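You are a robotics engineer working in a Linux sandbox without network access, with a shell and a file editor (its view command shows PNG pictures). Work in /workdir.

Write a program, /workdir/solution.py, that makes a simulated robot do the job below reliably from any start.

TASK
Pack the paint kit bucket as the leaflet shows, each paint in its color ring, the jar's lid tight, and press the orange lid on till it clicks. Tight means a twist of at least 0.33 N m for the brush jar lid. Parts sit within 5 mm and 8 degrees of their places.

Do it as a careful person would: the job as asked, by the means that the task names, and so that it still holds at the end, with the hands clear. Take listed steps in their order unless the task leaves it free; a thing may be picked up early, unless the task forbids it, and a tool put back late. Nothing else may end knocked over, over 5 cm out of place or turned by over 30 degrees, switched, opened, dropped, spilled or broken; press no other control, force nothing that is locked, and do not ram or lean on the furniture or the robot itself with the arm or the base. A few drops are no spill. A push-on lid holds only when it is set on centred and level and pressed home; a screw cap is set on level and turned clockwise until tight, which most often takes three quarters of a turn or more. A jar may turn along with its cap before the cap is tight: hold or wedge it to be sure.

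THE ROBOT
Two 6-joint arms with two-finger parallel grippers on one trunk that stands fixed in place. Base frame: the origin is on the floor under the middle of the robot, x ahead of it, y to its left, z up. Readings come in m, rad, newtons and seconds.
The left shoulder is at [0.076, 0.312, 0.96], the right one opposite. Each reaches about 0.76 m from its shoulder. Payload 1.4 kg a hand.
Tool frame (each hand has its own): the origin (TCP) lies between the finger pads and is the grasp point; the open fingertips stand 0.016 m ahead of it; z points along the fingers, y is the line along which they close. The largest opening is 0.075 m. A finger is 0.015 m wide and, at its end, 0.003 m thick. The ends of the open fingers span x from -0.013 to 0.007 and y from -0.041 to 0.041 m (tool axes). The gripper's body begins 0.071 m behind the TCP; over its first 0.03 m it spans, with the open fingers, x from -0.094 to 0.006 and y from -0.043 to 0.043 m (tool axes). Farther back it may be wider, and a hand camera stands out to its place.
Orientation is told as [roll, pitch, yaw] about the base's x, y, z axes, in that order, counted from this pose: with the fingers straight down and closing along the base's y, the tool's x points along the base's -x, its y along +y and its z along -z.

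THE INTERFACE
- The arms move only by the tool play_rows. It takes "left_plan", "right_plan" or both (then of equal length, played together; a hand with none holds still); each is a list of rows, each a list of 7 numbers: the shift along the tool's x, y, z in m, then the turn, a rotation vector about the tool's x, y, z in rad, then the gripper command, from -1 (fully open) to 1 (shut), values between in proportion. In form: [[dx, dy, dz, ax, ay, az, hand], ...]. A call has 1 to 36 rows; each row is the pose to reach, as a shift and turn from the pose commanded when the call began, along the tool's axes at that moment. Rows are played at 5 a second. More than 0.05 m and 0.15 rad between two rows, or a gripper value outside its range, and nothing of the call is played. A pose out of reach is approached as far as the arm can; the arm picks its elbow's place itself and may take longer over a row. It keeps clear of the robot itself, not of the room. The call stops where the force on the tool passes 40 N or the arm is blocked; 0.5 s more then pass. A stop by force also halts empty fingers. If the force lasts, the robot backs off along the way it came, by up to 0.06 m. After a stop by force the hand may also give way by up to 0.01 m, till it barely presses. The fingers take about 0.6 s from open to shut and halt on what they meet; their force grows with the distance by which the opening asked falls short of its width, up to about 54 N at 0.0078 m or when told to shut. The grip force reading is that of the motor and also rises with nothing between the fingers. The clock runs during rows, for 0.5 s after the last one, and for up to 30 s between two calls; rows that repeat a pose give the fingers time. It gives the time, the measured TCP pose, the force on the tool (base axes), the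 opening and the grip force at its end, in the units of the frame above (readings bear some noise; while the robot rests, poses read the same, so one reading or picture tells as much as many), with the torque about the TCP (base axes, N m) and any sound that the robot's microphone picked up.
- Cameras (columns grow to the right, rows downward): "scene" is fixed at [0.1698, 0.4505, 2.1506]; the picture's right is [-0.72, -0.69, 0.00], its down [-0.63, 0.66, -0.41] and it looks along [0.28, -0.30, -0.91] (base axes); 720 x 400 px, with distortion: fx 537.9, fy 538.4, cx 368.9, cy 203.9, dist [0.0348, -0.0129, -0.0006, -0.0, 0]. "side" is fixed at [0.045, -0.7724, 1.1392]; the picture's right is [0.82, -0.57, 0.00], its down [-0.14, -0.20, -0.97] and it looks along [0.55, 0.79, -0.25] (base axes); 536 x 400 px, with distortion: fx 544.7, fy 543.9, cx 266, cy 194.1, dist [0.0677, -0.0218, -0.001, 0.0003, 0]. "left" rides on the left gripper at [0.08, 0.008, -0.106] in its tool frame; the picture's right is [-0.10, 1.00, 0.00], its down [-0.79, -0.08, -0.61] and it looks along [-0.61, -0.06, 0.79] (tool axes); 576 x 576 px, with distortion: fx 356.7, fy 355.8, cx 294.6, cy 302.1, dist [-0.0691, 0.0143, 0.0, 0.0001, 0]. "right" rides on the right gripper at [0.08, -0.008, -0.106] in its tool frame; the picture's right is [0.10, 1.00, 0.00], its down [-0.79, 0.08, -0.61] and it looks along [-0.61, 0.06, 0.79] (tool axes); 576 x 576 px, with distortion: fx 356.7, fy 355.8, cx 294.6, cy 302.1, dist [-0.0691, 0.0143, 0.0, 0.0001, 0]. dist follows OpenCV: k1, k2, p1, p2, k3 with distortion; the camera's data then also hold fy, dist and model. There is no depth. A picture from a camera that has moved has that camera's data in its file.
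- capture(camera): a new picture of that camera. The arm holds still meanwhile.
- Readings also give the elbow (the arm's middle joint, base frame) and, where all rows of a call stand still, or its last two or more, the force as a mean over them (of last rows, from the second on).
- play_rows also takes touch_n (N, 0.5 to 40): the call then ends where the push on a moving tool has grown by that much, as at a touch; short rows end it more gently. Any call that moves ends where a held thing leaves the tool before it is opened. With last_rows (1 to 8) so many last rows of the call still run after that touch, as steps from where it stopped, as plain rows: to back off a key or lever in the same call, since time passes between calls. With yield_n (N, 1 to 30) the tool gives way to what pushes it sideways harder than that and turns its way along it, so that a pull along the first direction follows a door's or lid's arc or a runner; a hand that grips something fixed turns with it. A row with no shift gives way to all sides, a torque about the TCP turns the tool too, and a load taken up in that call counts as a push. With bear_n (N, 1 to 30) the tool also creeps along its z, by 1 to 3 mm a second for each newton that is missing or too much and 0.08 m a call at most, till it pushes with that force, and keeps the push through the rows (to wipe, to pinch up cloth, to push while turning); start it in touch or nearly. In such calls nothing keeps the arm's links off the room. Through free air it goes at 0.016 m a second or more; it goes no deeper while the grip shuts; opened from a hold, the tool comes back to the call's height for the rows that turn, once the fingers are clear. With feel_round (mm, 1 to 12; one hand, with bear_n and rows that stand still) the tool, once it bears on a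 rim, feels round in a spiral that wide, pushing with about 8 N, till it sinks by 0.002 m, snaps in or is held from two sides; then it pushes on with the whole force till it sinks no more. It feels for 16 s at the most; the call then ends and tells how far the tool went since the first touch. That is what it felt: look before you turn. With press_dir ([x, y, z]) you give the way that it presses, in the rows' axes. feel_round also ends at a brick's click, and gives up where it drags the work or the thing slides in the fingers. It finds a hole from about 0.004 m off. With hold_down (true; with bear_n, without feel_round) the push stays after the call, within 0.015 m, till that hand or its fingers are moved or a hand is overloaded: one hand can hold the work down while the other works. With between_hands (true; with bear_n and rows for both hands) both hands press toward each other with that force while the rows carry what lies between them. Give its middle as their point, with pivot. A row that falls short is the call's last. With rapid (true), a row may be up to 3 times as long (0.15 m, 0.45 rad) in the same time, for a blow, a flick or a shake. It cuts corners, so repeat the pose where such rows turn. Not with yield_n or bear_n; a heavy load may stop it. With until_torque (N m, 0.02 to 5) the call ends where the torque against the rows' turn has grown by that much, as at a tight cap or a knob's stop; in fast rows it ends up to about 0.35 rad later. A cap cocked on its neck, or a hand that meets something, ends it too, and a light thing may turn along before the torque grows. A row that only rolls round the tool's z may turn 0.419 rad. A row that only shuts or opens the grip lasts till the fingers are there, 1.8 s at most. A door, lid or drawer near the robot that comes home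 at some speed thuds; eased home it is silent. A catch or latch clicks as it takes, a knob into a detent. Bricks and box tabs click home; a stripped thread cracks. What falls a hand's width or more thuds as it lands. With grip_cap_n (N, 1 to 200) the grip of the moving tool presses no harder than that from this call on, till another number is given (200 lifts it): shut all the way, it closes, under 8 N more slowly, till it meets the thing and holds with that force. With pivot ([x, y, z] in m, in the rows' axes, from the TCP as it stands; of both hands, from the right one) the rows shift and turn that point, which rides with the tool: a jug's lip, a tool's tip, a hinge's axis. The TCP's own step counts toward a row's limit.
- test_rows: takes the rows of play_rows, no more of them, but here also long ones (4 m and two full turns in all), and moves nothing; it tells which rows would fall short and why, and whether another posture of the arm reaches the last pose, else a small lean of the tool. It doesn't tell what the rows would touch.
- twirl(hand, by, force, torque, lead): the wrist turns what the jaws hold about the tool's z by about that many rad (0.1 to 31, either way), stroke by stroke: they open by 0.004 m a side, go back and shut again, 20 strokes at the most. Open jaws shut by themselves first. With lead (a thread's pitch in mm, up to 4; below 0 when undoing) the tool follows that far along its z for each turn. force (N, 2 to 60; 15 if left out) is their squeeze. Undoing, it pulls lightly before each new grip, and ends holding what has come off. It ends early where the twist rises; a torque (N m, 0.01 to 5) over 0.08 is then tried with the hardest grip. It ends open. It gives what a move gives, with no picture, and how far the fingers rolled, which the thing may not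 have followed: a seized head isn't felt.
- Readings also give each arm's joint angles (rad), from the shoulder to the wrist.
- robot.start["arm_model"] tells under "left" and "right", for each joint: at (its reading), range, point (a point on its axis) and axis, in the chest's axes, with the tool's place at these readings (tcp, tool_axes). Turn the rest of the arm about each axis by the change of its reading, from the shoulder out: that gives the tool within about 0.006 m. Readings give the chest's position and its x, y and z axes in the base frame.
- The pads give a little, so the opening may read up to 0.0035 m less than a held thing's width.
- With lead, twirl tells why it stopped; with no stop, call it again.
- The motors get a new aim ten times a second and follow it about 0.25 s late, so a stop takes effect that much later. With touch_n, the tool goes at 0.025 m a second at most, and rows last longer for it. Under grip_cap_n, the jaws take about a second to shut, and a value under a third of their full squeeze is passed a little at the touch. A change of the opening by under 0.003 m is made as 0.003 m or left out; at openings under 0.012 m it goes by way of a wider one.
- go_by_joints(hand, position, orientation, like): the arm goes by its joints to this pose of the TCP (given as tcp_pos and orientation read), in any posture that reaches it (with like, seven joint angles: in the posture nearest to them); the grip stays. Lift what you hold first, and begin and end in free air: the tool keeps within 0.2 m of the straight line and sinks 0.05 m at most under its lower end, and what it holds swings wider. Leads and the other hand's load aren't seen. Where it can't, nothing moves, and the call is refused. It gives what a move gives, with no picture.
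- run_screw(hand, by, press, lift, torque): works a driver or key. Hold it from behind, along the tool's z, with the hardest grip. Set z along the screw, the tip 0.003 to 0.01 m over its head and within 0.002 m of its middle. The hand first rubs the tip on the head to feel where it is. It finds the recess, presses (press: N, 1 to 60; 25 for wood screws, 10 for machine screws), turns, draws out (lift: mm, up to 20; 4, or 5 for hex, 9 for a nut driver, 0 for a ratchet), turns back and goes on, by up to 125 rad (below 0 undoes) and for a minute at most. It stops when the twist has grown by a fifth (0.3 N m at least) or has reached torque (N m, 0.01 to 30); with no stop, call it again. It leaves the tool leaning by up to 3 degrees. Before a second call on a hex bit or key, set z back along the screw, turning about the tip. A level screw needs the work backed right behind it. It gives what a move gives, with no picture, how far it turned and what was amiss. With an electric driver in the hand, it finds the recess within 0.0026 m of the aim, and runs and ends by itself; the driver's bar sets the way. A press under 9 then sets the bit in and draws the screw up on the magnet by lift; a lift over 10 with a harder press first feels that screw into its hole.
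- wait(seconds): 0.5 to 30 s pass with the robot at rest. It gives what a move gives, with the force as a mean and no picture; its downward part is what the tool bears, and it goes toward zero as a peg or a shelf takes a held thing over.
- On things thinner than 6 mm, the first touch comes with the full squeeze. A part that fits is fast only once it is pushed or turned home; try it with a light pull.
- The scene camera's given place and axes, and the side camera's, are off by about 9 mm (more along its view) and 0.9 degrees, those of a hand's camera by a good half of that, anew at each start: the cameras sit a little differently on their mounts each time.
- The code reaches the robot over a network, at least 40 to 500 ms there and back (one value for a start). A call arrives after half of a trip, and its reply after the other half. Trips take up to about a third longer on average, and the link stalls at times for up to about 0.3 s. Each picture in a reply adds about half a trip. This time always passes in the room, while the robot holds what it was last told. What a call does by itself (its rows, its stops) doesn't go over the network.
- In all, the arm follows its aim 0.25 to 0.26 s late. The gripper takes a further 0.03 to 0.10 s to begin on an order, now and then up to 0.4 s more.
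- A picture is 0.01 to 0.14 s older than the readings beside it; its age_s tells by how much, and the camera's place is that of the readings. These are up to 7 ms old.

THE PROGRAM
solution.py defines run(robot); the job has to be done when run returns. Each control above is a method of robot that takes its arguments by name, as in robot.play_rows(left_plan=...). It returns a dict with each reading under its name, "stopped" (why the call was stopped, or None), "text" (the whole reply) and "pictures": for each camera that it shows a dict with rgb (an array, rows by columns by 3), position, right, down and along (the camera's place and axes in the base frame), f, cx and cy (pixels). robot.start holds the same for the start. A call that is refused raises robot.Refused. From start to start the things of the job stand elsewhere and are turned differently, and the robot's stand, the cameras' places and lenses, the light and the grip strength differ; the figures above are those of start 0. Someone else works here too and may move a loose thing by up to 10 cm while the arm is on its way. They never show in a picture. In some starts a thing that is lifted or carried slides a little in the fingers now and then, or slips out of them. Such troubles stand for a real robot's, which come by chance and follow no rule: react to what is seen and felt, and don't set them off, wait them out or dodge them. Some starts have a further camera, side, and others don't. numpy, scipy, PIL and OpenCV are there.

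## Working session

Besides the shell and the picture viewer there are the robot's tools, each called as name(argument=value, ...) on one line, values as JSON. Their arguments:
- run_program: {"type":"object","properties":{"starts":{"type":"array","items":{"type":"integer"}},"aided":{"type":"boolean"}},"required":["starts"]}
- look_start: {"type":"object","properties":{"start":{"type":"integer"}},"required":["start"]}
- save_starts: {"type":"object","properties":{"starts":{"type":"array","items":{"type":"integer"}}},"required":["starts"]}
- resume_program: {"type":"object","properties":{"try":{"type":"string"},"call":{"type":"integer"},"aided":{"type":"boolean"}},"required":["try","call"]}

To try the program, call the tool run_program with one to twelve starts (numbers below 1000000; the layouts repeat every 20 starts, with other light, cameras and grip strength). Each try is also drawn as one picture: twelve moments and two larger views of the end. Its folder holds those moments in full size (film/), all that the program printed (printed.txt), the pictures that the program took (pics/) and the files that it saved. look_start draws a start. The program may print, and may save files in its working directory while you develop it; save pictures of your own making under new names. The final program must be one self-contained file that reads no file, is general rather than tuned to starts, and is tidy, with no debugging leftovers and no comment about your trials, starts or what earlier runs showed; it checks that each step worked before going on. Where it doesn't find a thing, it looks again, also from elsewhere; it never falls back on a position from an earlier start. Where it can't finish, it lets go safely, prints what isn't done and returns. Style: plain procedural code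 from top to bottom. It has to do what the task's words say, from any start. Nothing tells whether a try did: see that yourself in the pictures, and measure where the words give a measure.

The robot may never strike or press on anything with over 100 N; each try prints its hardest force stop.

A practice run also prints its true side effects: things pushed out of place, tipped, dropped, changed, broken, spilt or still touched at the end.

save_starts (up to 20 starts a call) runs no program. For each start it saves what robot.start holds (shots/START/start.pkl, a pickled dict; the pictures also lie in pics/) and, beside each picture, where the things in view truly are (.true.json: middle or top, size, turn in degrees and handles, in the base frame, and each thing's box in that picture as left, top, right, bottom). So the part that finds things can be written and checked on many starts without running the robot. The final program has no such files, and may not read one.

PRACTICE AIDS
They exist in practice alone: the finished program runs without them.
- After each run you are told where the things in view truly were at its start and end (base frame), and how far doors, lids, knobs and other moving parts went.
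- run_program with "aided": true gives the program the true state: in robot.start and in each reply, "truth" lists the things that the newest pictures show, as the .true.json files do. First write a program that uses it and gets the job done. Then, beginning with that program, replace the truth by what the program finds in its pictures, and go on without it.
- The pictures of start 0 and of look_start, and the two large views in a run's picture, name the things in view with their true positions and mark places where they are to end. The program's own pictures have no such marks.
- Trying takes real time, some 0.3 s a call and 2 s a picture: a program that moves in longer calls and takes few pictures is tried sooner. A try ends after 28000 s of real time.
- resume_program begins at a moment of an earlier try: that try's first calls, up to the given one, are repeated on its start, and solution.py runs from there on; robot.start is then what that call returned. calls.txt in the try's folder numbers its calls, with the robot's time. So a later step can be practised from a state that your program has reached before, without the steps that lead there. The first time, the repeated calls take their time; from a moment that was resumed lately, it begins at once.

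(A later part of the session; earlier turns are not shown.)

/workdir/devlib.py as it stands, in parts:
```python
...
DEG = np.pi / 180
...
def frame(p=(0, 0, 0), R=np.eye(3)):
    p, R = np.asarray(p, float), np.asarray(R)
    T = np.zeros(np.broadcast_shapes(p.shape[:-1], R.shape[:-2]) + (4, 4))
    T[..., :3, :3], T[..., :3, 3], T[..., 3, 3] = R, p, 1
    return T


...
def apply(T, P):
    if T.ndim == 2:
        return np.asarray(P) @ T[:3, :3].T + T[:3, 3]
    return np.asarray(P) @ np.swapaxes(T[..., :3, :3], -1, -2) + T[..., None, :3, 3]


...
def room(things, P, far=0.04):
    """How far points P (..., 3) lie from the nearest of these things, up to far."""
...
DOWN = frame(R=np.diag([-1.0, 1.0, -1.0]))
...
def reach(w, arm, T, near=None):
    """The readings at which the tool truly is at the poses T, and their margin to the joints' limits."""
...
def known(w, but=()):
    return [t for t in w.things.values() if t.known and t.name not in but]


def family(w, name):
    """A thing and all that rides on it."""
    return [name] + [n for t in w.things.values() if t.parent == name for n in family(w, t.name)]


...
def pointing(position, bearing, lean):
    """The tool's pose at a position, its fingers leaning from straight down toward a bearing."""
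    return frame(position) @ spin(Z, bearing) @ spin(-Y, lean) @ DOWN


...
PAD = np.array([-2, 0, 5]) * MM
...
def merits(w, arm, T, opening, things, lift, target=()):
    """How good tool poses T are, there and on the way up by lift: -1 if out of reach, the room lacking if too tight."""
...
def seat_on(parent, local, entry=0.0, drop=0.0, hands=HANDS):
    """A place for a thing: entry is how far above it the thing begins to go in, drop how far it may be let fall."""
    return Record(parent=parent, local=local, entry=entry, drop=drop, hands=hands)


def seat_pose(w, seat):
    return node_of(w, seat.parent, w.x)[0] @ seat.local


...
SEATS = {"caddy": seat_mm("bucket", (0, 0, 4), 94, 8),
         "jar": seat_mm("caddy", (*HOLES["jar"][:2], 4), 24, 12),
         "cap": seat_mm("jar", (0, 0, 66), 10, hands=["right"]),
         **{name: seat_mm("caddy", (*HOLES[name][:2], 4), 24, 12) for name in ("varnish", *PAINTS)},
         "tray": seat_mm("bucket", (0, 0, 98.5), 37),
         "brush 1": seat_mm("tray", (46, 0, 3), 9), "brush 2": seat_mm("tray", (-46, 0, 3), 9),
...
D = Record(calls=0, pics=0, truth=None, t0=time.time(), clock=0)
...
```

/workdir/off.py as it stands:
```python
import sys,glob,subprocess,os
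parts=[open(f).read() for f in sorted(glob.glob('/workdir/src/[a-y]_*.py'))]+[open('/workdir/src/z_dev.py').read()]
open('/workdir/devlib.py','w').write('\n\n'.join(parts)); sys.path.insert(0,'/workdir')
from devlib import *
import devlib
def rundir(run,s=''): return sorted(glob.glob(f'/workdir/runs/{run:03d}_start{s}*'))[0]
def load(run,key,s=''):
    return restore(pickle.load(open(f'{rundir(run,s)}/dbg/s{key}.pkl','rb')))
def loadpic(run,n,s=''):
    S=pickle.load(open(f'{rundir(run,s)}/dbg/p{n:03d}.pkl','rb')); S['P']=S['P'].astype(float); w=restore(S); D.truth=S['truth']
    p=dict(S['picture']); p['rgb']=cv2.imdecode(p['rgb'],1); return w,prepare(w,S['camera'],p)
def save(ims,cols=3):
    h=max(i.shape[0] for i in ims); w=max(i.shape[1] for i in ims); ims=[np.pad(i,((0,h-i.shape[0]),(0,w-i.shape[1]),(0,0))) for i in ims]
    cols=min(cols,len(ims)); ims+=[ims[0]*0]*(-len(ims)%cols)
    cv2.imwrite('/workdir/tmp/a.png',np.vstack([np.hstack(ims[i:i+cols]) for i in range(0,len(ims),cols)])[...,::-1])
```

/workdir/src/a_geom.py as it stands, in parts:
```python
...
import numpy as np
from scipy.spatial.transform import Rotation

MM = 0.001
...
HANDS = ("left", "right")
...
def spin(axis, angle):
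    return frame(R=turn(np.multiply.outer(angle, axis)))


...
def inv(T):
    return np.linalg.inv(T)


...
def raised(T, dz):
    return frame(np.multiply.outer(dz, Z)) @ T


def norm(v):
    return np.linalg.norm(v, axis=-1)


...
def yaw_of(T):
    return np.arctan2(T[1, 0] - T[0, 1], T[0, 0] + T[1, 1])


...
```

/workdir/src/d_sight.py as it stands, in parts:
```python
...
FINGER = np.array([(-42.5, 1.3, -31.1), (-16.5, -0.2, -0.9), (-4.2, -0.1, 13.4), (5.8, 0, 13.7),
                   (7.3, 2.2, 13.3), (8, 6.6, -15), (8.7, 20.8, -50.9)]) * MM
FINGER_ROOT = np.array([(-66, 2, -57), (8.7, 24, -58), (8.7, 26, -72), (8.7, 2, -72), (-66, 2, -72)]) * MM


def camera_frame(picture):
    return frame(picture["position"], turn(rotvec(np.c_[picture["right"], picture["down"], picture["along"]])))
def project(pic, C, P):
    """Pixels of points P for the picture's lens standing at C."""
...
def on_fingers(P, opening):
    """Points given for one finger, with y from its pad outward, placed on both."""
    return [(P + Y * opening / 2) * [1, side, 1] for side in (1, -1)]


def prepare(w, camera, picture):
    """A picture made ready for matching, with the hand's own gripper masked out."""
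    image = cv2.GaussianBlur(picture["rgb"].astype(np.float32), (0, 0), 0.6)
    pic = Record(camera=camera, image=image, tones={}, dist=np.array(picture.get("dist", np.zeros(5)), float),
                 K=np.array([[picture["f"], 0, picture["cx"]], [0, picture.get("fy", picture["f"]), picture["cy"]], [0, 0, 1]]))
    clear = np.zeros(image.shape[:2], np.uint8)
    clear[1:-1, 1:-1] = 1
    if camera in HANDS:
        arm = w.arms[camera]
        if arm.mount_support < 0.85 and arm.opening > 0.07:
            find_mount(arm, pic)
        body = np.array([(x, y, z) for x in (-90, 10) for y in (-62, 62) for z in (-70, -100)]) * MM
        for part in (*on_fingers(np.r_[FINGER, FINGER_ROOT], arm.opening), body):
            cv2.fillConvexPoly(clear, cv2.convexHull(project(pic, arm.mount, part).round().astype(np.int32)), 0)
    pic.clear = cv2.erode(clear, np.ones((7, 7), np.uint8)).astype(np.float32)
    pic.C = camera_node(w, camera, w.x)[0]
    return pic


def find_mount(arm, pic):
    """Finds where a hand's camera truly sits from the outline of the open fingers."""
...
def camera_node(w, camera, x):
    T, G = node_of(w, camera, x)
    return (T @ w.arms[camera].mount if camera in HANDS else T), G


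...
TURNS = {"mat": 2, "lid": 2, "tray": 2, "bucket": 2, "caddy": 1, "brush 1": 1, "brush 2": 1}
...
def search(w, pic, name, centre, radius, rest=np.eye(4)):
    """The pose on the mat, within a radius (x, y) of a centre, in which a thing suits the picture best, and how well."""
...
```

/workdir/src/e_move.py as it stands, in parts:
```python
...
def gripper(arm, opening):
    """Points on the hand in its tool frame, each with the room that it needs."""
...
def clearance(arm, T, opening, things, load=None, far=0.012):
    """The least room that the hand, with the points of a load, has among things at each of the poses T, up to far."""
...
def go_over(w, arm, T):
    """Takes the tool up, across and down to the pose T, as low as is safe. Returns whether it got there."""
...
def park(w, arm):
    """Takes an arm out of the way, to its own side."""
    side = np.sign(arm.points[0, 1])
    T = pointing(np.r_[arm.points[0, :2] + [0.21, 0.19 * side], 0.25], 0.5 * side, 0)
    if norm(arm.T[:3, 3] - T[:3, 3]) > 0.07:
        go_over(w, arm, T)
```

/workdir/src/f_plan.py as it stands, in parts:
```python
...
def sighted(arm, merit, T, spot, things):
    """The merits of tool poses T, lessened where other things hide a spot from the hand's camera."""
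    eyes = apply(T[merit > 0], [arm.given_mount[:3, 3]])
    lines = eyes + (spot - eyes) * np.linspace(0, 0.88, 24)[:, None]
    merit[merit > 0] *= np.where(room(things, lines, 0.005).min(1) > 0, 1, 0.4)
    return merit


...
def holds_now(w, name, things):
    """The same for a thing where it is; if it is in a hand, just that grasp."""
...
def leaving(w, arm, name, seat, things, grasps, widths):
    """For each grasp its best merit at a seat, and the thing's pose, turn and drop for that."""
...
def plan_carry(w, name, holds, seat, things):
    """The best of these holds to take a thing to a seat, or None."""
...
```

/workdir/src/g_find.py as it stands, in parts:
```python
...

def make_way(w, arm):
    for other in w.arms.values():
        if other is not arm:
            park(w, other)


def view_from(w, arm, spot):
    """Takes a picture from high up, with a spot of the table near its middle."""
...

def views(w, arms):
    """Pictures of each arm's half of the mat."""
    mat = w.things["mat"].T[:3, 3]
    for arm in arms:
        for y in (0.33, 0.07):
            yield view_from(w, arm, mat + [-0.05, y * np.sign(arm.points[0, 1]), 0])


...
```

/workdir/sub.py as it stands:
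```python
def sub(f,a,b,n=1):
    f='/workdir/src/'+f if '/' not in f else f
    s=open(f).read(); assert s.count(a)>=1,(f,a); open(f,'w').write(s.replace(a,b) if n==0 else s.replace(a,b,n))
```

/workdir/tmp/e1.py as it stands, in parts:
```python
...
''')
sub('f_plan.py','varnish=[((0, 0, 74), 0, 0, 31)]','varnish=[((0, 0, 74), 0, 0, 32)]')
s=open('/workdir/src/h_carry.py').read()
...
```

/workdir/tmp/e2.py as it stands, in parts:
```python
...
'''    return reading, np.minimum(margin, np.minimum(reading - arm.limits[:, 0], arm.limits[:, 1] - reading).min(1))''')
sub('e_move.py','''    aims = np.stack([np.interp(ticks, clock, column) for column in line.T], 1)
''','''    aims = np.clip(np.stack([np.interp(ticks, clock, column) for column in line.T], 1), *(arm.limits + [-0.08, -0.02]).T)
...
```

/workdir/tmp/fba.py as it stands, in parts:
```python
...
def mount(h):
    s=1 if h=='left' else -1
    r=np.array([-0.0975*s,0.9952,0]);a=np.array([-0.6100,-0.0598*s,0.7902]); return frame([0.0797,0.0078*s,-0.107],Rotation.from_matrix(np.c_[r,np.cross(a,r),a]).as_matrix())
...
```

```bash
cd /workdir; ./lg 36 6 | grep -E "look (16[4-9]|170|7[0-4]|6[89]) " | cut -c1-170; python - <<'E'
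from off import *
import glob
ims=[cv2.imread(f'tmp/bn_{n}.png')[...,::-1][0:720,80:780] for n in ('6_166','6_113','6_70','6_73')]
save([cv2.resize(i,None,fx=.85,fy=.85,interpolation=cv2.INTER_AREA) for i in ims],2)
E
```

```text
[255] look 68 r all 0.64 | cap 0.71/57 err [9.9 0.1 -5.5] tilt 0.0/0
[260] look 69 r all 0.68 | cap 0.67/45 err [1.5 0.1 0.7] rel tilt 3.0/3
[264] look 70 r all 0.62 low:jar0.2/47 | cap 0.52/52 err [10.4 9.3 -8.1] rel tilt 14.8/1
[268] look 71 r all 0.60 low:caddy0.3/27 | cap 0.59/17 err [10.6 0.9 -4.1] rel tilt 1.6/13
[272] look 72 r all 0.61 low:caddy0.3/22 | cap 0.61/18 err [9.6 -0.4 -4.2] rel tilt 1.1/14
[275] look 73 r all 0.55 low:caddy0.3/18 | cap 0.56/18 err [8.2 -0.5 -4.2] rel tilt 1.8/15
[279] look 74 r all 0.56 low:caddy0.4/16 | cap 0.61/18 err [9.5 0.5 -3.8] rel tilt 2.2/15
[687] look 164 l all 0.79 | blue 0.74/73 err [0.8 2.3 4. ] rel tilt 6.2/5
[689] look 165 l all 0.66 low:purple0.3/30 | blue 0.55/73 err [-0.5 3.1 3.3] rel tilt 2.0/2
[693] look 166 l all 0.63 low:purple0.1/18 | blue 0.47/40 err [-1.1 3. 3.5] rel tilt 0.4/2
[697] look 167 l all 0.64 low:caddy0.4/89 | blue 0.50/40 err [-0.3 3.7 4.1] rel tilt 0.7/2
[699] look 168 l all 0.63 low:purple0.2/18 | blue 0.51/39 err [-0.7 3.1 3.5] rel tilt 0.6/1
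[703] look 169 l all 0.62 low:purple0.3/30 | blue 0.49/73 err [-0.2 2. 2.1] rel tilt 1.2/1
[707] look 170 l all 0.65 low:caddy0.4/63,purple0.1/16 | blue 0.48/29 err [-0.7 1.4 2.1] rel tilt 0.4/0
```

View /workdir/tmp/a.png

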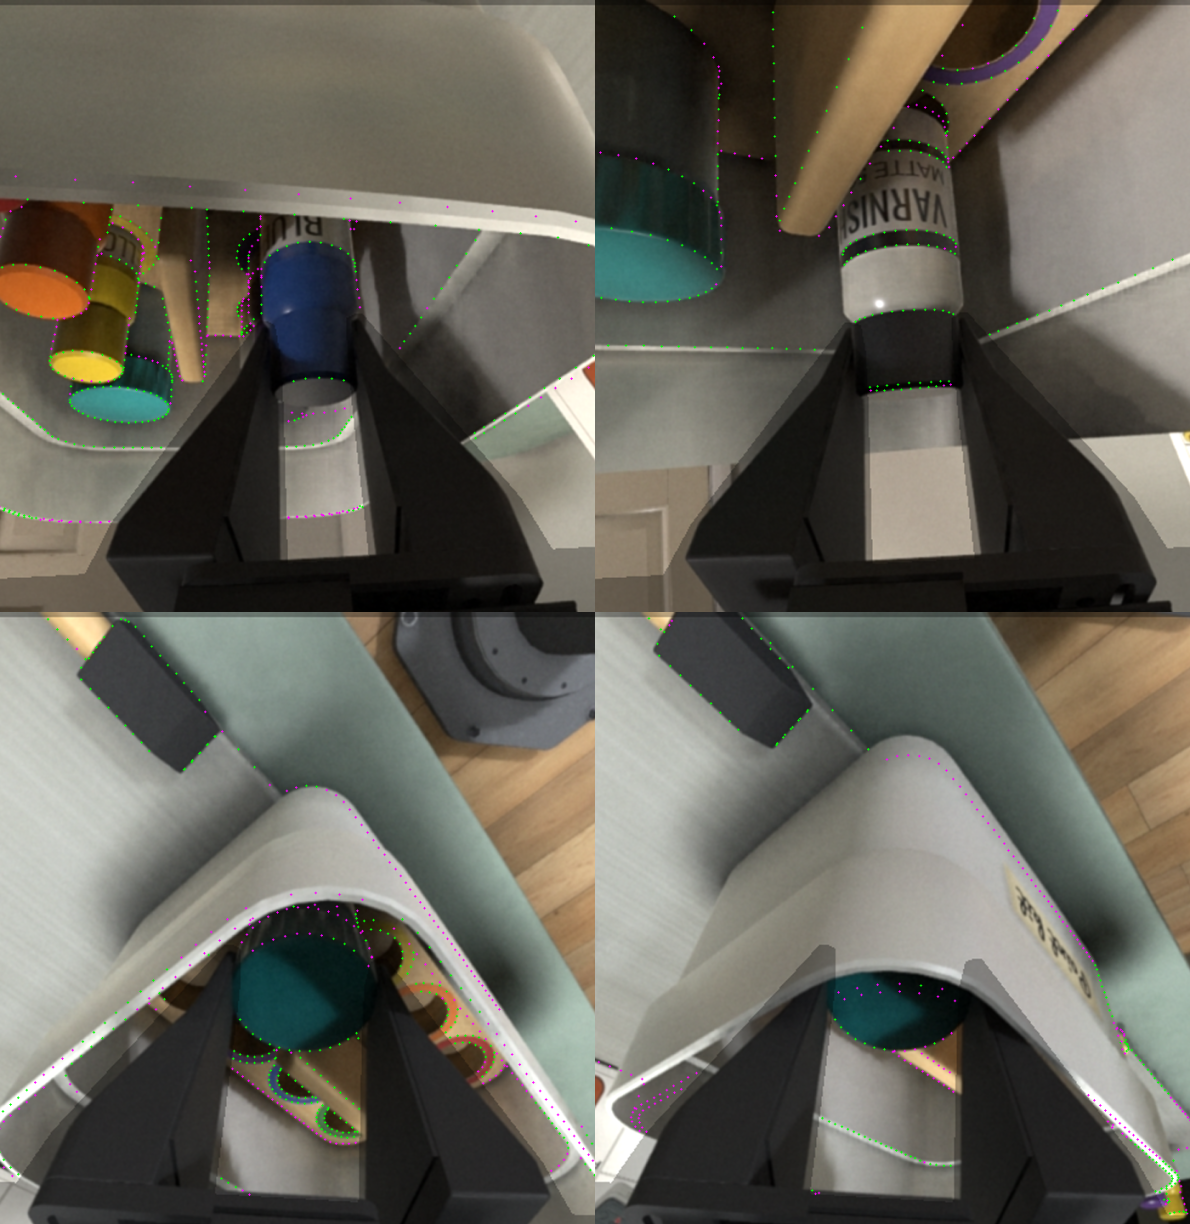

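```bash
cd /workdir; cat > tmp/t1.py <<'E'
from off import *
w=load(36,16,'5')
things=known(w,['cap'])
for nm,seat in (('cap',SEATS['cap']),):
  P=seat_pose(w,seat); print(P[:3,3]*1e3, w.things['cap'].T[:3,3]*1e3)
  for arm in w.arms.values():
    print(arm.name)
    B=np.arange(-180,180,15)
    print('     ',' '.join(f'{b:4d}' for b in B))
    for lean in (-30,-20,-10,0,8,15,22,30,37,45,52):
        T=np.array([pointing(apply(P,[0,0,0.013]),b*DEG,lean*DEG)@frame(-PAD) for b in B])
        m=merits(w,arm,T,0.052,things,0.018)
        print(f'{lean:4d} ',' '.join('   .' if x==-1 else f'{x*1e3:4.0f}' if x<0 else f'{x:4.1f}' for x in m))
E
PYTHONPATH=. python tmp/t1.py
```

```text
Traceback (most recent call last):
  File "/workdir/tmp/t1.py", line 1, in <module>
    from off import *
  File "/workdir/off.py", line 4, in <module>
    from devlib import *
  File "/workdir/devlib.py", line 9, in <module>
    import cv2
ModuleNotFoundError: No module named 'cv2'
```

```bash
cd /workdir; echo $PYTHONPATH; cat > r <<'E'
#!/bin/bash
cd /workdir; python - < "$1" "${@:2}"
E
chmod +x r; ./r tmp/t1.py
```

```text
[ 426.7 -113.5   73.7] [ 587.7 -431.3   -0. ]
left
      -180 -165 -150 -135 -120 -105  -90  -75  -60  -45  -30  -15    0   15   30   45   60   75   90  105  120  135  150  165
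 -30     .   -3    .    .    .    .    .    .    .    .    .    .    .    .    .    .    .    .    .    .    .    .    .    .
 -20     .   -2    .    .    .    .    .    .    .    .    .    .    .    .    .    .    .    .    .    .    .    .    .    .
 -10     .    .    .    .    .    .    .    .    .    .    .    .    .    .    .    .    .    .    .    .    .    .    .    .
   0     .    .    .    .    .    .    .    .    .    .    .    .    .    .    .    .    .    .    .    .    .    .    .    .
   8     .    .    .    .    .    .    .    .    .    .    .    .    .    .    .    .    .    .    .    .    .    .    .    .
  15     .    .    .    .    .    .    .    .    .    .    .    .    .    .    .    .    .    .    .    .    .    .    .    .
  22     .    .    .    .    .    .    .   -1   -1   -1   -1   -1    .    .    .    .    .    .    .    .    .    .    .    .
  30     .    .    .    .    .  1.5   -1   -1   -6   -1   -2   -3   -3    .    .    .    .    .    .    .    .    .    .    .
  37     .    .    .    .    .  1.7   -1   -2   -6   -2   -2   -2   -2   -2    .    .    .    .    .    .    .    .    .    .
  45     .    .    .    .    .  1.7   -1   -8   -4   -2   -2   -2   -2   -2    .    .    .    .    .    .    .    .    .    .
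  52     .    .    .    .  1.7  1.8   -1   -8   -3   -2   -1   -2   -2   -3    .    .    .    .    .    .    .    .    .    .
right
      -180 -165 -150 -135 -120 -105  -90  -75  -60  -45  -30  -15    0   15   30   45   60   75   90  105  120  135  150  165
 -30     .    .    .    .    .    .   -3   -3   -3   -3    .    .    .    .    .    .    .    .    .   -8   -8   -3   -3    .
 -20     .    .    .    .    .    .   -2   -2   -1   -1   -2    .    .    .    .    .    .    .   -1   -2   -2   -2   -2    .
 -10     .    .    .    .    .    .   -2   -2   -2   -2   -2   -3   -3   -2   -2  0.6  1.4  1.0   -1   -1   -2   -2    .    .
   0     .    .    .    .    .    .   -1   -1   -2   -3   -3   -3   -3   -3   -3   -1   -0   -1   -1   -1   -1   -1    .    .
   8     .    .    .    .    .    .    .   -1   -1   -2   -2   -2   -2   -2   -2   -2   -1   -1   -1   -1   -1   -1    .    .
  15     .    .    .    .    .    .    .   -1   -1   -2   -3   -3   -3   -3   -2   -2   -1   -1   -1   -1   -1   -2    .    .
  22     .    .    .    .    .    .    .   -1   -1   -1   -1   -1   -3   -3   -3   -3   -1   -1   -1   -1   -1   -3    .    .
  30     .    .    .    .    .    .    .  -10   -1   -1   -2   -3   -3   -2   -2   -3   -3   -1   -1   -1   -3    .    .    .
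  37     .    .    .    .    .    .    .    .   -2   -2   -2   -2   -2   -2   -2   -2   -2   -2   -2   -2   -2    .    .    .
  45     .    .    .    .    .    .    .    .   -2   -2   -2   -2   -2   -2   -2   -2   -2   -2   -2   -2   -2    .    .    .
  52     .    .    .    .    .    .    .    .   -1   -2   -1   -2   -2   -3   -3   -2   -1   -3   -2   -3    .    .    .    .
```

```bash
cd /workdir; ./sm 36 | grep -E "^(####|15|16|24|29)" | cut -c1-330; for s in 5; do ./lg 36 $s | awk '/STEP 16/,/STEP 17/' | grep -B1 "lower" | grep -v "^--" | sed 's/.*| //; s/drop 0//' | paste - - | cut -c1-170; done
```

```text
#### /workdir/runs/036_start10
15 jar [177] L30/-7 v 
16 cap [208] R10/-120 v screw_down tighten xv 
24 tray [575] R37/-1 xxxSET-FAIL[622] hunt bucket xxv 
#### /workdir/runs/036_start5
15 jar [198] L30/3 xxxxxxxxxxSET-FAIL[324] xxxxxxxxxxSET-FAIL[450] xxxxxxxxxxSET-FAIL[589] xxxxxxxxxxSET-FAIL[735] xxxxxxxxxxSET-FAIL[884] xxxxxxxxxxSET-FAIL[1004] xxxxxxxxxv 
16 cap [1162] R10/-120 xxxxxxxxxxSET-FAIL[1296] xxxxxxxxxxSET-FAIL[1398] v screw_down tighten v 
24 tray [1765] R37/-1 xxxxxxxxxxSET-FAIL[1876] xxxxxxxSET-FAIL[1949] hunt bucket v 
29 lid [2074] draw_near L30/-90 v {play_rows {} heard: snap} END real 5250 
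#### /workdir/runs/036_start6
15 jar [189] L30/-1 TAKE-FAIL[193] hunt jar L30/-1 xxv 
16 cap [247] R0/90 xxxv {play_rows {} right hand out of reach, approached as far as the arm can: row 5 (row 5: jo} {play_rows {} right hand out of reach, approached as far as the arm can: row 4 (row 4: jo} {play_rows {} right hand out of reach, approached as far as the arm can: row 4 (row 4: jo} {play_rows {} stopped in row 2 (r
24 tray [748] R45/-0 xv 
#### /workdir/runs/036_start7
15 jar [183] L30/2 xv 
16 cap [226] R22/-0 ->(469 -317) v R0/0 v {play_rows {} right hand out of reach, approached as far as the arm can: row 5 (row 5: jo} screw_down:False R1/82 TAKE-FAIL[302] hunt bucket hunt cap screw_down:False {play_rows {} right hand out of reach, approached as far as the arm can: row 7 (row 7: jo} screw_down:False screw_down:Fa
#### /workdir/runs/036_start8
15 jar [182] L30/7 xxxxxv 
16 cap [253] R10/90 v screw_down tighten v 
24 tray [591] R37/-0 v 
#### /workdir/runs/036_start9
15 jar [212] L30/-2 xxxxxxxxxxSET-FAIL[353] xxxxxxxxxxSET-FAIL[454] xxxxxxSET-FAIL[521] hunt bucket xxxxxxxxxxSET-FAIL[658] xxxxxxxxxxSET-FAIL[763] xxxxxxxxxxSET-FAIL[873] xxxxxxxxxxSET-FAIL[974] xxxxxxxxxxSET-FAIL[1089] xxxxxxxxxxSET-FAIL[1171] xxxxxxxxxxSET-FAIL[1267] ERR ->(469 134) v END real 2854 
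cap 0.62/40 err [1.3 1.2 0.5] rel tilt 0.4/1	[1198] lower False from [-0.8 0.1 16.5] to [0.7 1. 9.5]  Fz 0.3->5.6
cap 0.60/40 err [0.7 1.3 0.1] rel tilt 1.1/1	[1202] lower False from [-0.4 0.4 18.1] to [-2.6 -1. 8.7]  Fz -2.2->5.5
cap 0.65/40 err [1.4 2.4 -0.6] rel tilt 0.6/0	[1213] lower False from [1.2 2.5 17.4] to [-1.3 -5. 7.7]  Fz 1.4->5.9
cap 0.68/40 err [1.3 0.6 -0.6] rel tilt 0.3/0	[1223] lower False from [2.1 -0.3 17.4] to [2.2 0.4 8.9]  Fz 0.9->9.1
cap 0.62/40 err [0.3 0.7 0.5] rel tilt 0.4/0	[1231] lower False from [0.1 -2.2 17.5] to [-2.5 -3.6 9. ]  Fz 0.6->8.1
cap 0.65/40 err [-0.4 0.9 0.6] rel tilt 0.8/0	[1248] lower False from [-2.3 1.1 17.4] to [-1.3 0.6 8.3]  Fz 0.2->8.9
cap 0.68/40 err [0.8 0. -0. ] rel tilt 0.3/1	[1255] lower False from [3.7 2.3 15. ] to [2.7 2. 9.1]  Fz 0.8->6.9
cap 0.65/40 err [1.2 -0. 0.3] rel tilt 0.5/1	[1265] lower False from [2. -2.7 17.3] to [2.1 -2.7 8.8]  Fz -0.6->9.9
cap 0.68/40 err [1. -0.6 0.8] rel tilt 0.5/1	[1280] lower False from [-3.2 -2.3 16.7] to [-3.8 -2.7 9.2]  Fz -0.2->7.7
cap 0.64/39 err [0.9 0.6 0.2] rel tilt 1.5/1	[1292] lower False from [-3.1 3.2 14.2] to [-3.9 2.2 8.6]  Fz 0.1->4.9
cap 0.62/40 err [0.4 0. 0.4] rel tilt 0.5/0	[1309] lower False from [-0.8 0.4 16.4] to [-0.5 0.4 9.6]  Fz 0.7->8.0
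cap 0.64/39 err [1.4 0.3 0.2] rel tilt 1.4/1	[1313] lower False from [-0.6 -0.2 17.2] to [-2.6 -1.5 9.2]  Fz -0.8->6.6
cap 0.64/39 err [1.4 0.5 0.1] rel tilt 0.5/1	[1325] lower False from [1.2 2. 17.1] to [2.3 3.2 9.4]  Fz 1.2->5.5
cap 0.63/38 err [1.4 1.5 -0.7] rel tilt 1.1/0	[1332] lower False from [2.4 -0. 18.3] to [2.2 0.8 8.7]  Fz 1.0->6.3
cap 0.69/36 err [1.2 1.8 -0. ] rel tilt 1.1/0	[1339] lower False from [-0.9 -2.7 16.9] to [0.4 -1.8 9.1]  Fz 0.2->8.2
cap 0.62/39 err [0.6 0.9 -0. ] rel tilt 1.9/1	[1349] lower False from [-2.4 0.5 15. ] to [-2.7 0.1 9.1]  Fz -0.1->8.5
cap 0.64/39 err [0.8 0.7 0.2] rel tilt 1.0/1	[1361] lower False from [3.7 2.3 16.2] to [3.9 2.6 9.2]  Fz 0.9->3.6
cap 0.75/32 err [1.2 0.8 0.4] rel tilt 0.9/0	[1371] lower False from [2.1 -3.6 17.4] to [3.2 -3.1 8.8]  Fz 1.3->8.6
cap 0.62/37 err [0.5 1.1 -0. ] rel tilt 1.0/1	[1387] lower False from [-3.6 -2.3 15.9] to [-4.8 -3.1 9.4]  Fz 0.2->7.9
cap 0.63/38 err [1.4 0.5 0. ] rel tilt 1.2/1	[1394] lower False from [-2.7 4.2 17. ] to [-2.2 3.7 9.7]  Fz 0.7->5.8
cap 0.71/31 err [1.5 1.1 -0.2] rel tilt 1.9/1	[1411] lower True from [-0.5 0.3 16.4] to [0.6 0.8 0.8]  Fz 1.5->6.0
cap 0.54/39 err [1.1 1.4 0.1] rel tilt 0.7/1	[1544] lower True from [-1. 0.1 30.2] to [2. 1.3 13.8] drop 12 Fz 2.0->4.3
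```

```bash
cd /workdir; cp -r src tmp/src_ctx7; python - <<'E'
from sub import sub
# mask of both grippers
sub('d_sight.py','''    if camera in HANDS:
        arm = w.arms[camera]
        if arm.mount_support < 0.85 and arm.opening > 0.07:
            find_mount(arm, pic)
        body = np.array([(x, y, z) for x in (-90, 10) for y in (-62, 62) for z in (-70, -100)]) * MM
        for part in (*on_fingers(np.r_[FINGER, FINGER_ROOT], arm.opening), body):
            cv2.fillConvexPoly(clear, cv2.convexHull(project(pic, arm.mount, part).round().astype(np.int32)), 0)
    pic.clear = cv2.erode(clear, np.ones((7, 7), np.uint8)).astype(np.float32)
    pic.C = camera_node(w, camera, w.x)[0]
    return pic
''','''    if camera in HANDS and w.arms[camera].mount_support < 0.85 and w.arms[camera].opening > 0.07:
        find_mount(w.arms[camera], pic)
    pic.C = camera_node(w, camera, w.x)[0]
    for arm in w.arms.values():
        for part in (*on_fingers(np.r_[FINGER, FINGER_ROOT], arm.opening), *(BODY[:1] if camera == arm.name else BODY)):
            P = apply(arm.T, part)
            if ((P - pic.C[:3, 3]) @ pic.C[:3, 2]).min() > (-1 if camera == arm.name else 0.05):
                cv2.fillConvexPoly(clear, cv2.convexHull(project(pic, pic.C, P).round().astype(np.int32)), 0)
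    pic.clear = cv2.erode(clear, np.ones((7, 7), np.uint8)).astype(np.float32)
    return pic
''')
sub('d_sight.py','''(-66, 2, -72)]) * MM
''','''(-66, 2, -72)]) * MM
BODY = np.array([[(x, y, z) for x in xs for y in (-half, half) for z in zs]
                 for xs, half, zs in (((-90, 10), 62, (-70, -100)), ((-90, 10), 45, (-100, -260)), ((0, 100), 28, (-90, -150)))]) * MM
''')
sub('d_sight.py',"with the hand's own gripper masked out","with the grippers masked out")
sub('a_geom.py','from scipy.spatial.transform','from scipy.spatial import KDTree\nfrom scipy.spatial.transform')
sub('g_find.py','''def views(w, arms):''','''def other_arm(w, arm):
    return next(other for other in w.arms.values() if other is not arm)


def watch_pose(w, arm, seat):
    """A pose for the other hand from which its camera sees the held thing go into its seat, or None."""
    watcher, thing = other_arm(w, arm), w.things[arm.holds]
    poised = raised(seat_pose(w, seat), seat.entry + 5 * MM)
    foot = apply(poised, thing.skin[thing.skin[:, 2] < 5 * MM])
    foot, things = foot[::1 + len(foot) // 12], known(w, ["mat", thing.name])
    P, needs = gripper(arm, arm.opening)
    busy = poised @ inv(thing.T) @ arm.T
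    hand = KDTree(np.concatenate([apply(raised(busy, dz), P) for dz in (0, 0.05, 0.1)]))
    bearings = -np.sign(watcher.points[0, 1]) * np.arange(30, 121, 15) * DEG
    best, best_merit = None, 0
    for distance in (0.26, 0.3, 0.34, 0.38):
        T = np.concatenate([pointing(poised[:3, 3], b, np.arange(10, 51, 8) * DEG) for b in bearings])
        T = T @ frame(distance * np.array([0.3, 0, -0.95]) - watcher.mount[:3, 3])
        for pose in T[(reach(w, watcher, T)[1] > 0.12) & (clearance(watcher, T, 0.075, things, far=0.03) > 0.025)]:
            lines = foot + (apply(pose, watcher.mount[:3, 3]) - foot) * np.linspace(0.03, 1, 40)[:, None, None]
            free = np.minimum(room(things, lines), KDTree(apply(busy, P)).query(lines)[0] - 5 * MM).min(0) > 0
            merit = free.mean() / distance
            if merit > best_merit and hand.query(apply(pose, P))[0].min() > 0.07:
                best, best_merit = pose, merit
    return best


def views(w, arms):''')
sub('g_find.py','''def make_way(w, arm):
    for other in w.arms.values():
        if other is not arm:
            park(w, other)


''','')
sub('g_find.py','''def other_arm(w, arm):
    return next(other for other in w.arms.values() if other is not arm)


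''','')
sub('e_move.py','''    if norm(arm.T[:3, 3] - T[:3, 3]) > 0.07:
        go_over(w, arm, T)
''','''    if norm(arm.T[:3, 3] - T[:3, 3]) > 0.07:
        go_over(w, arm, T)


def other_arm(w, arm):
    return next(other for other in w.arms.values() if other is not arm)


def make_way(w, arm):
    park(w, other_arm(w, arm))
''')
E
cat > tmp/t2.py <<'E'
from off import *
import time,re
for st in ('5','10'):
  lg=open(f'{rundir(36,st)}/dbg/log.txt').read().split('\n')
  seen=set()
  for i,l in enumerate(lg):
    m=re.search(r'\] set (.*) w [\d.]+ on (bucket|caddy|jar|tray)',l)
    if m and m.group(1) not in seen:
        seen.add(m.group(1))
        n=[int(re.search(r'look (\d+) ',x).group(1)) for x in lg[i:i+8] if 'look' in x][1]
        w,pic=loadpic(36,n,st); name=m.group(1); arm=w.arms[w.things[name].parent]; seat=SEATS[name]
        if name not in TURNS: seat=seat_on(seat.parent,seat.local@spin(Z,yaw_of(inv(seat_pose(w,seat))@w.things[name].T)),seat.entry)
        t=time.time(); T=watch_pose(w,arm,seat)
        if T is None: print(st,name,arm.name,None); continue
        o=other_arm(w,arm); print(st,name,arm.name,T[:3,3]*1e3,f'lean {np.arccos(-T[2,2])/DEG:.0f} bearing {yaw_of(T@DOWN)/DEG:.0f} d {norm(apply(T,o.mount[:3,3])-seat_pose(w,seat)[:3,3]-seat.entry*Z):.2f} t {time.time()-t:.1f}')
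E
./r tmp/t2.py
```

```text
5 caddy right [450.6 173.  240.8] lean 50 bearing -90 d 0.38 t 0.1
5 jar left [ 250.7 -196.3  154.7] lean 50 bearing 30 d 0.34 t 0.2
5 cap right [366.3  89.3 226.9] lean 50 bearing -75 d 0.38 t 0.2
5 varnish left [ 404.7 -263.3  140. ] lean 50 bearing 60 d 0.30 t 0.2
5 yellow left [ 246.3 -167.8  155.2] lean 50 bearing 30 d 0.34 t 0.2
5 orange left [ 218.3 -140.2  170.2] lean 50 bearing 30 d 0.38 t 0.2
5 red left [241.4 -83.8 200.9] lean 42 bearing 30 d 0.38 t 0.2
5 purple left [ 390.2 -249.7  154.3] lean 50 bearing 60 d 0.34 t 0.3
5 blue left [ 361.6 -163.9  229.1] lean 34 bearing 45 d 0.38 t 0.3
5 green left [ 404.9 -149.7  229. ] lean 34 bearing 60 d 0.38 t 0.3
5 tray right [367.1  91.4 263.4] lean 50 bearing -60 d 0.34 t 0.2
5 brush 1 right [356.9  20.9 238.4] lean 50 bearing -30 d 0.34 t 0.3
5 brush 2 right [267.2  92.2 253.7] lean 50 bearing -45 d 0.38 t 0.2
5 dauber 1 left [354.9 -97.9 219.1] lean 50 bearing 45 d 0.30 t 0.2
5 dauber 2 right [386.7  -5.9 223.5] lean 50 bearing -60 d 0.30 t 0.2
10 caddy right [322.6  37.5 254. ] lean 42 bearing -30 d 0.34 t 0.1
10 jar left [ 339.8 -252.6  159. ] lean 50 bearing 60 d 0.34 t 0.2
10 cap right [295.6  17.3 216.4] lean 50 bearing -45 d 0.34 t 0.2
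10 varnish left [ 377.8 -226.5  162.1] lean 50 bearing 45 d 0.34 t 0.2
10 yellow left [ 260.5 -154.6  202.1] lean 42 bearing 30 d 0.38 t 0.2
10 orange left [ 258.8 -108.5  201.8] lean 42 bearing 30 d 0.38 t 0.2
10 red left [295.1 -91.8 158.4] lean 50 bearing 45 d 0.34 t 0.3
10 purple left [ 410.3 -209.6  158.6] lean 50 bearing 60 d 0.34 t 0.2
10 blue left [ 445.7 -197.   202. ] lean 42 bearing 75 d 0.38 t 0.2
10 green left [ 451.2 -127.   226.7] lean 34 bearing 75 d 0.38 t 0.2
10 tray right [453.5 102.2 252.7] lean 50 bearing -90 d 0.30 t 0.1
10 brush 1 right [364.8  36.1 266.9] lean 42 bearing -30 d 0.34 t 0.2
10 brush 2 right [256.2  44.1 242.8] lean 50 bearing -30 d 0.34 t 0.2
10 dauber 1 left [307.  -55.7 238.1] lean 50 bearing 30 d 0.34 t 0.2
```

```bash
cd /workdir; python - <<'E'
from sub import sub
sub('g_find.py','np.linspace(0.03, 1, 40)','np.linspace(0.03, 0.8, 45)')
sub('g_find.py','''np.minimum(room(things, lines), KDTree(apply(busy, P)).query(lines)[0] - 5 * MM).min(0) > 0''','''np.minimum(room(things, lines), KDTree(apply(busy, P)).query(lines)[0] - 4 * MM).min(0) > 2 * MM''')
sub('g_find.py','np.arange(30, 121, 15)','np.arange(45, 121, 15)')
sub('g_find.py','np.arange(10, 51, 8)','np.arange(2, 43, 8)')
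sub('f_plan.py','''room(things, lines, 0.005).min(1) > 0, 1, 0.4)''','''room(things, lines, 0.005).min(1) > 3 * MM, 1, 0.4)''')
sub('g_find.py','''                best, best_merit = pose, merit
''','''                best, best_merit = pose, merit; D.fr = free.mean()
''')
E
sed -i 's/ t {time.time()-t:.1f}/ free {D.fr:.2f}/' tmp/t2.py; ./r tmp/t2.py
cat > tmp/t3.py <<'E'
# plans for each packing step from saved states
from off import *
import sys
for st in ('5','10','8'):
  o=''
  for i,name in enumerate(SEATS,14):
    try: w=load(36,i,st)
    except Exception: break
    things=known(w,family(w,name)); p=plan_carry(w,name,holds_now(w,name,things),SEATS[name],things)
    if not p: o+=f'{name}:None '; continue
    g=inv(w.things[name].T)@p.tool; m,t,d=leaving(w,p.arm,name,SEATS[name],things,g[None],np.array([p.width])); T=seat_pose(w,SEATS[name])@t[0]@g
    o+=f'{name}:{p.arm.name[0].upper()}{np.arccos(-T[2,2])/DEG*np.sign(-T[2,0]):.0f}/{yaw_of(T@DOWN)/DEG:.0f} m{m[0]:.1f} d{d[0]*1e3:.0f}, '
  print(st,o)
E
./r tmp/t3.py; sed -i 's/.min(1) > 3 \* MM, 1, 0.4/.min(1) > 0 * MM, 1, 0.4/' src/f_plan.py; ./r tmp/t3.py;  sed -i 's/.min(1) > 0 \* MM, 1, 0.4/.min(1) > 3 * MM, 1, 0.4/' src/f_plan.py
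```

```text
5 caddy right [401.6 143.7 268.9] lean 42 bearing -75 d 0.38 free 0.70
5 jar left None
5 cap right [371.8  68.8 255. ] lean 42 bearing -75 d 0.38 free 0.33
5 varnish left None
5 yellow left None
5 orange left [ 367.8 -209.4  229.2] lean 34 bearing 75 d 0.38 free 0.12
5 red left [ 366.4 -187.5  200.9] lean 42 bearing 75 d 0.38 free 0.12
5 purple left None
5 blue left [ 443.4 -215.9  229.1] lean 34 bearing 75 d 0.38 free 0.25
5 green left [ 456.6 -142.7  253.1] lean 26 bearing 75 d 0.38 free 0.38
5 tray right [413.4  92.2 286.4] lean 42 bearing -75 d 0.34 free 0.82
5 brush 1 right [389.9  51.4 306.5] lean 34 bearing -45 d 0.38 free 0.90
5 brush 2 right [320.6 108.7 281.8] lean 42 bearing -60 d 0.38 free 0.80
5 dauber 1 left [ 341.8 -111.   260.4] lean 42 bearing 45 d 0.34 free 0.88
5 dauber 2 right [414.5  26.8 261.8] lean 42 bearing -75 d 0.34 free 1.00
10 caddy right [417.7 116.2 254. ] lean 42 bearing -75 d 0.34 free 0.70
10 jar left None
10 cap right [337.4  37.9 286. ] lean 34 bearing -60 d 0.38 free 0.17
10 varnish left None
10 yellow left None
10 orange left None
10 red left None
10 purple left [ 381.7 -174.7  226.3] lean 34 bearing 45 d 0.38 free 0.25
10 blue left None
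10 green left [ 451.2 -127.   226.7] lean 34 bearing 75 d 0.38 free 0.50
10 tray right [373.7  95.  291.8] lean 42 bearing -60 d 0.34 free 0.82
10 brush 1 right [389.2  70.4 266.9] lean 42 bearing -45 d 0.34 free 0.90
10 brush 2 right [291.3  74.8 312.4] lean 34 bearing -45 d 0.38 free 0.80
10 dauber 1 left [346.8 -79.  261. ] lean 42 bearing 45 d 0.34 free 0.88
5 caddy:R15/91 m2.2 d0, jar:L30/-105 m1.7 d12, cap:R-10/61 m1.4 d0, varnish:L37/-67 m1.8 d6, yellow:L22/-111 m1.8 d12, orange:L22/-111 m1.8 d12, red:L8/-6 m0.6 d12, purple:L30/-51 m0.7 d12, blue:L22/-36 m1.6 d12, green:L22/9 m1.6 d12, tray:R37/-7 m2.3 d0, brush 1:R15/85 m1.1 d0, brush 2:R8/84 m1.1 d0, dauber 1:L15/-5 m2.2 d0, dauber 2:R7/-6 m2.3 d0, lid:None 
10 caddy:R30/90 m2.3 d0, jar:L30/-105 m1.6 d12, cap:R-10/60 m1.1 d0, varnish:L37/-76 m2.3 d0, yellow:L-20/61 m2.0 d12, orange:L22/-103 m1.8 d12, red:L0/-88 m0.7 d12, purple:L30/-43 m0.7 d12, blue:L22/-28 m1.5 d12, green:L-10/-134 m1.5 d12, tray:R37/1 m2.3 d0, brush 1:R22/91 m1.1 d0, brush 2:R8/91 m1.1 d0, dauber 1:L15/2 m2.2 d0, 
8 caddy:R15/89 m2.3 d0, jar:L-20/60 m1.7 d12, cap:R-10/45 m1.4 d0, varnish:L30/-60 m1.8 d12, yellow:L-20/60 m1.8 d12, orange:L22/-105 m1.7 d12, red:L0/-45 m0.7 d12, purple:L22/-45 m1.4 d12, blue:L-10/-151 m1.7 d12, green:L-10/-136 m1.9 d12, tray:R37/-1 m2.3 d0, brush 1:R22/90 m1.1 d0, brush 2:R8/89 m1.1 d0, 
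5 caddy:R15/91 m2.2 d0, jar:L30/-105 m1.7 d12, cap:R-10/61 m1.4 d0, varnish:L37/-67 m1.8 d6, yellow:L22/-111 m1.8 d12, orange:L30/-111 m1.9 d12, red:L8/-51 m1.4 d12, purple:L30/-51 m1.8 d12, blue:L30/-81 m1.9 d12, green:L22/9 m1.6 d12, tray:R37/-7 m2.3 d0, brush 1:R15/85 m1.1 d0, brush 2:R8/84 m1.1 d0, dauber 1:L15/-5 m2.2 d0, dauber 2:R7/-6 m2.3 d0, lid:None 
10 caddy:R30/90 m2.3 d0, jar:L30/-105 m1.6 d12, cap:R-10/60 m1.1 d0, varnish:L37/-76 m2.3 d0, yellow:L-20/61 m2.0 d12, orange:L22/-103 m1.8 d12, red:L0/-43 m1.4 d12, purple:L30/-43 m1.8 d12, blue:L30/-73 m1.8 d12, green:L-10/-134 m1.5 d12, tray:R37/1 m2.3 d0, brush 1:R22/91 m1.1 d0, brush 2:R8/91 m1.1 d0, dauber 1:L15/2 m2.2 d0, 
8 caddy:R15/89 m2.3 d0, jar:L-20/60 m1.7 d12, cap:R-10/45 m1.4 d0, varnish:L30/-45 m1.8 d12, yellow:L-20/60 m1.8 d12, orange:L0/45 m1.7 d12, red:L0/-45 m0.7 d12, purple:L30/-45 m1.8 d12, blue:L30/-76 m1.9 d6, green:L-10/-136 m1.9 d12, tray:R37/-1 m2.3 d0, brush 1:R22/90 m1.1 d0, brush 2:R8/89 m1.1 d0, 
```

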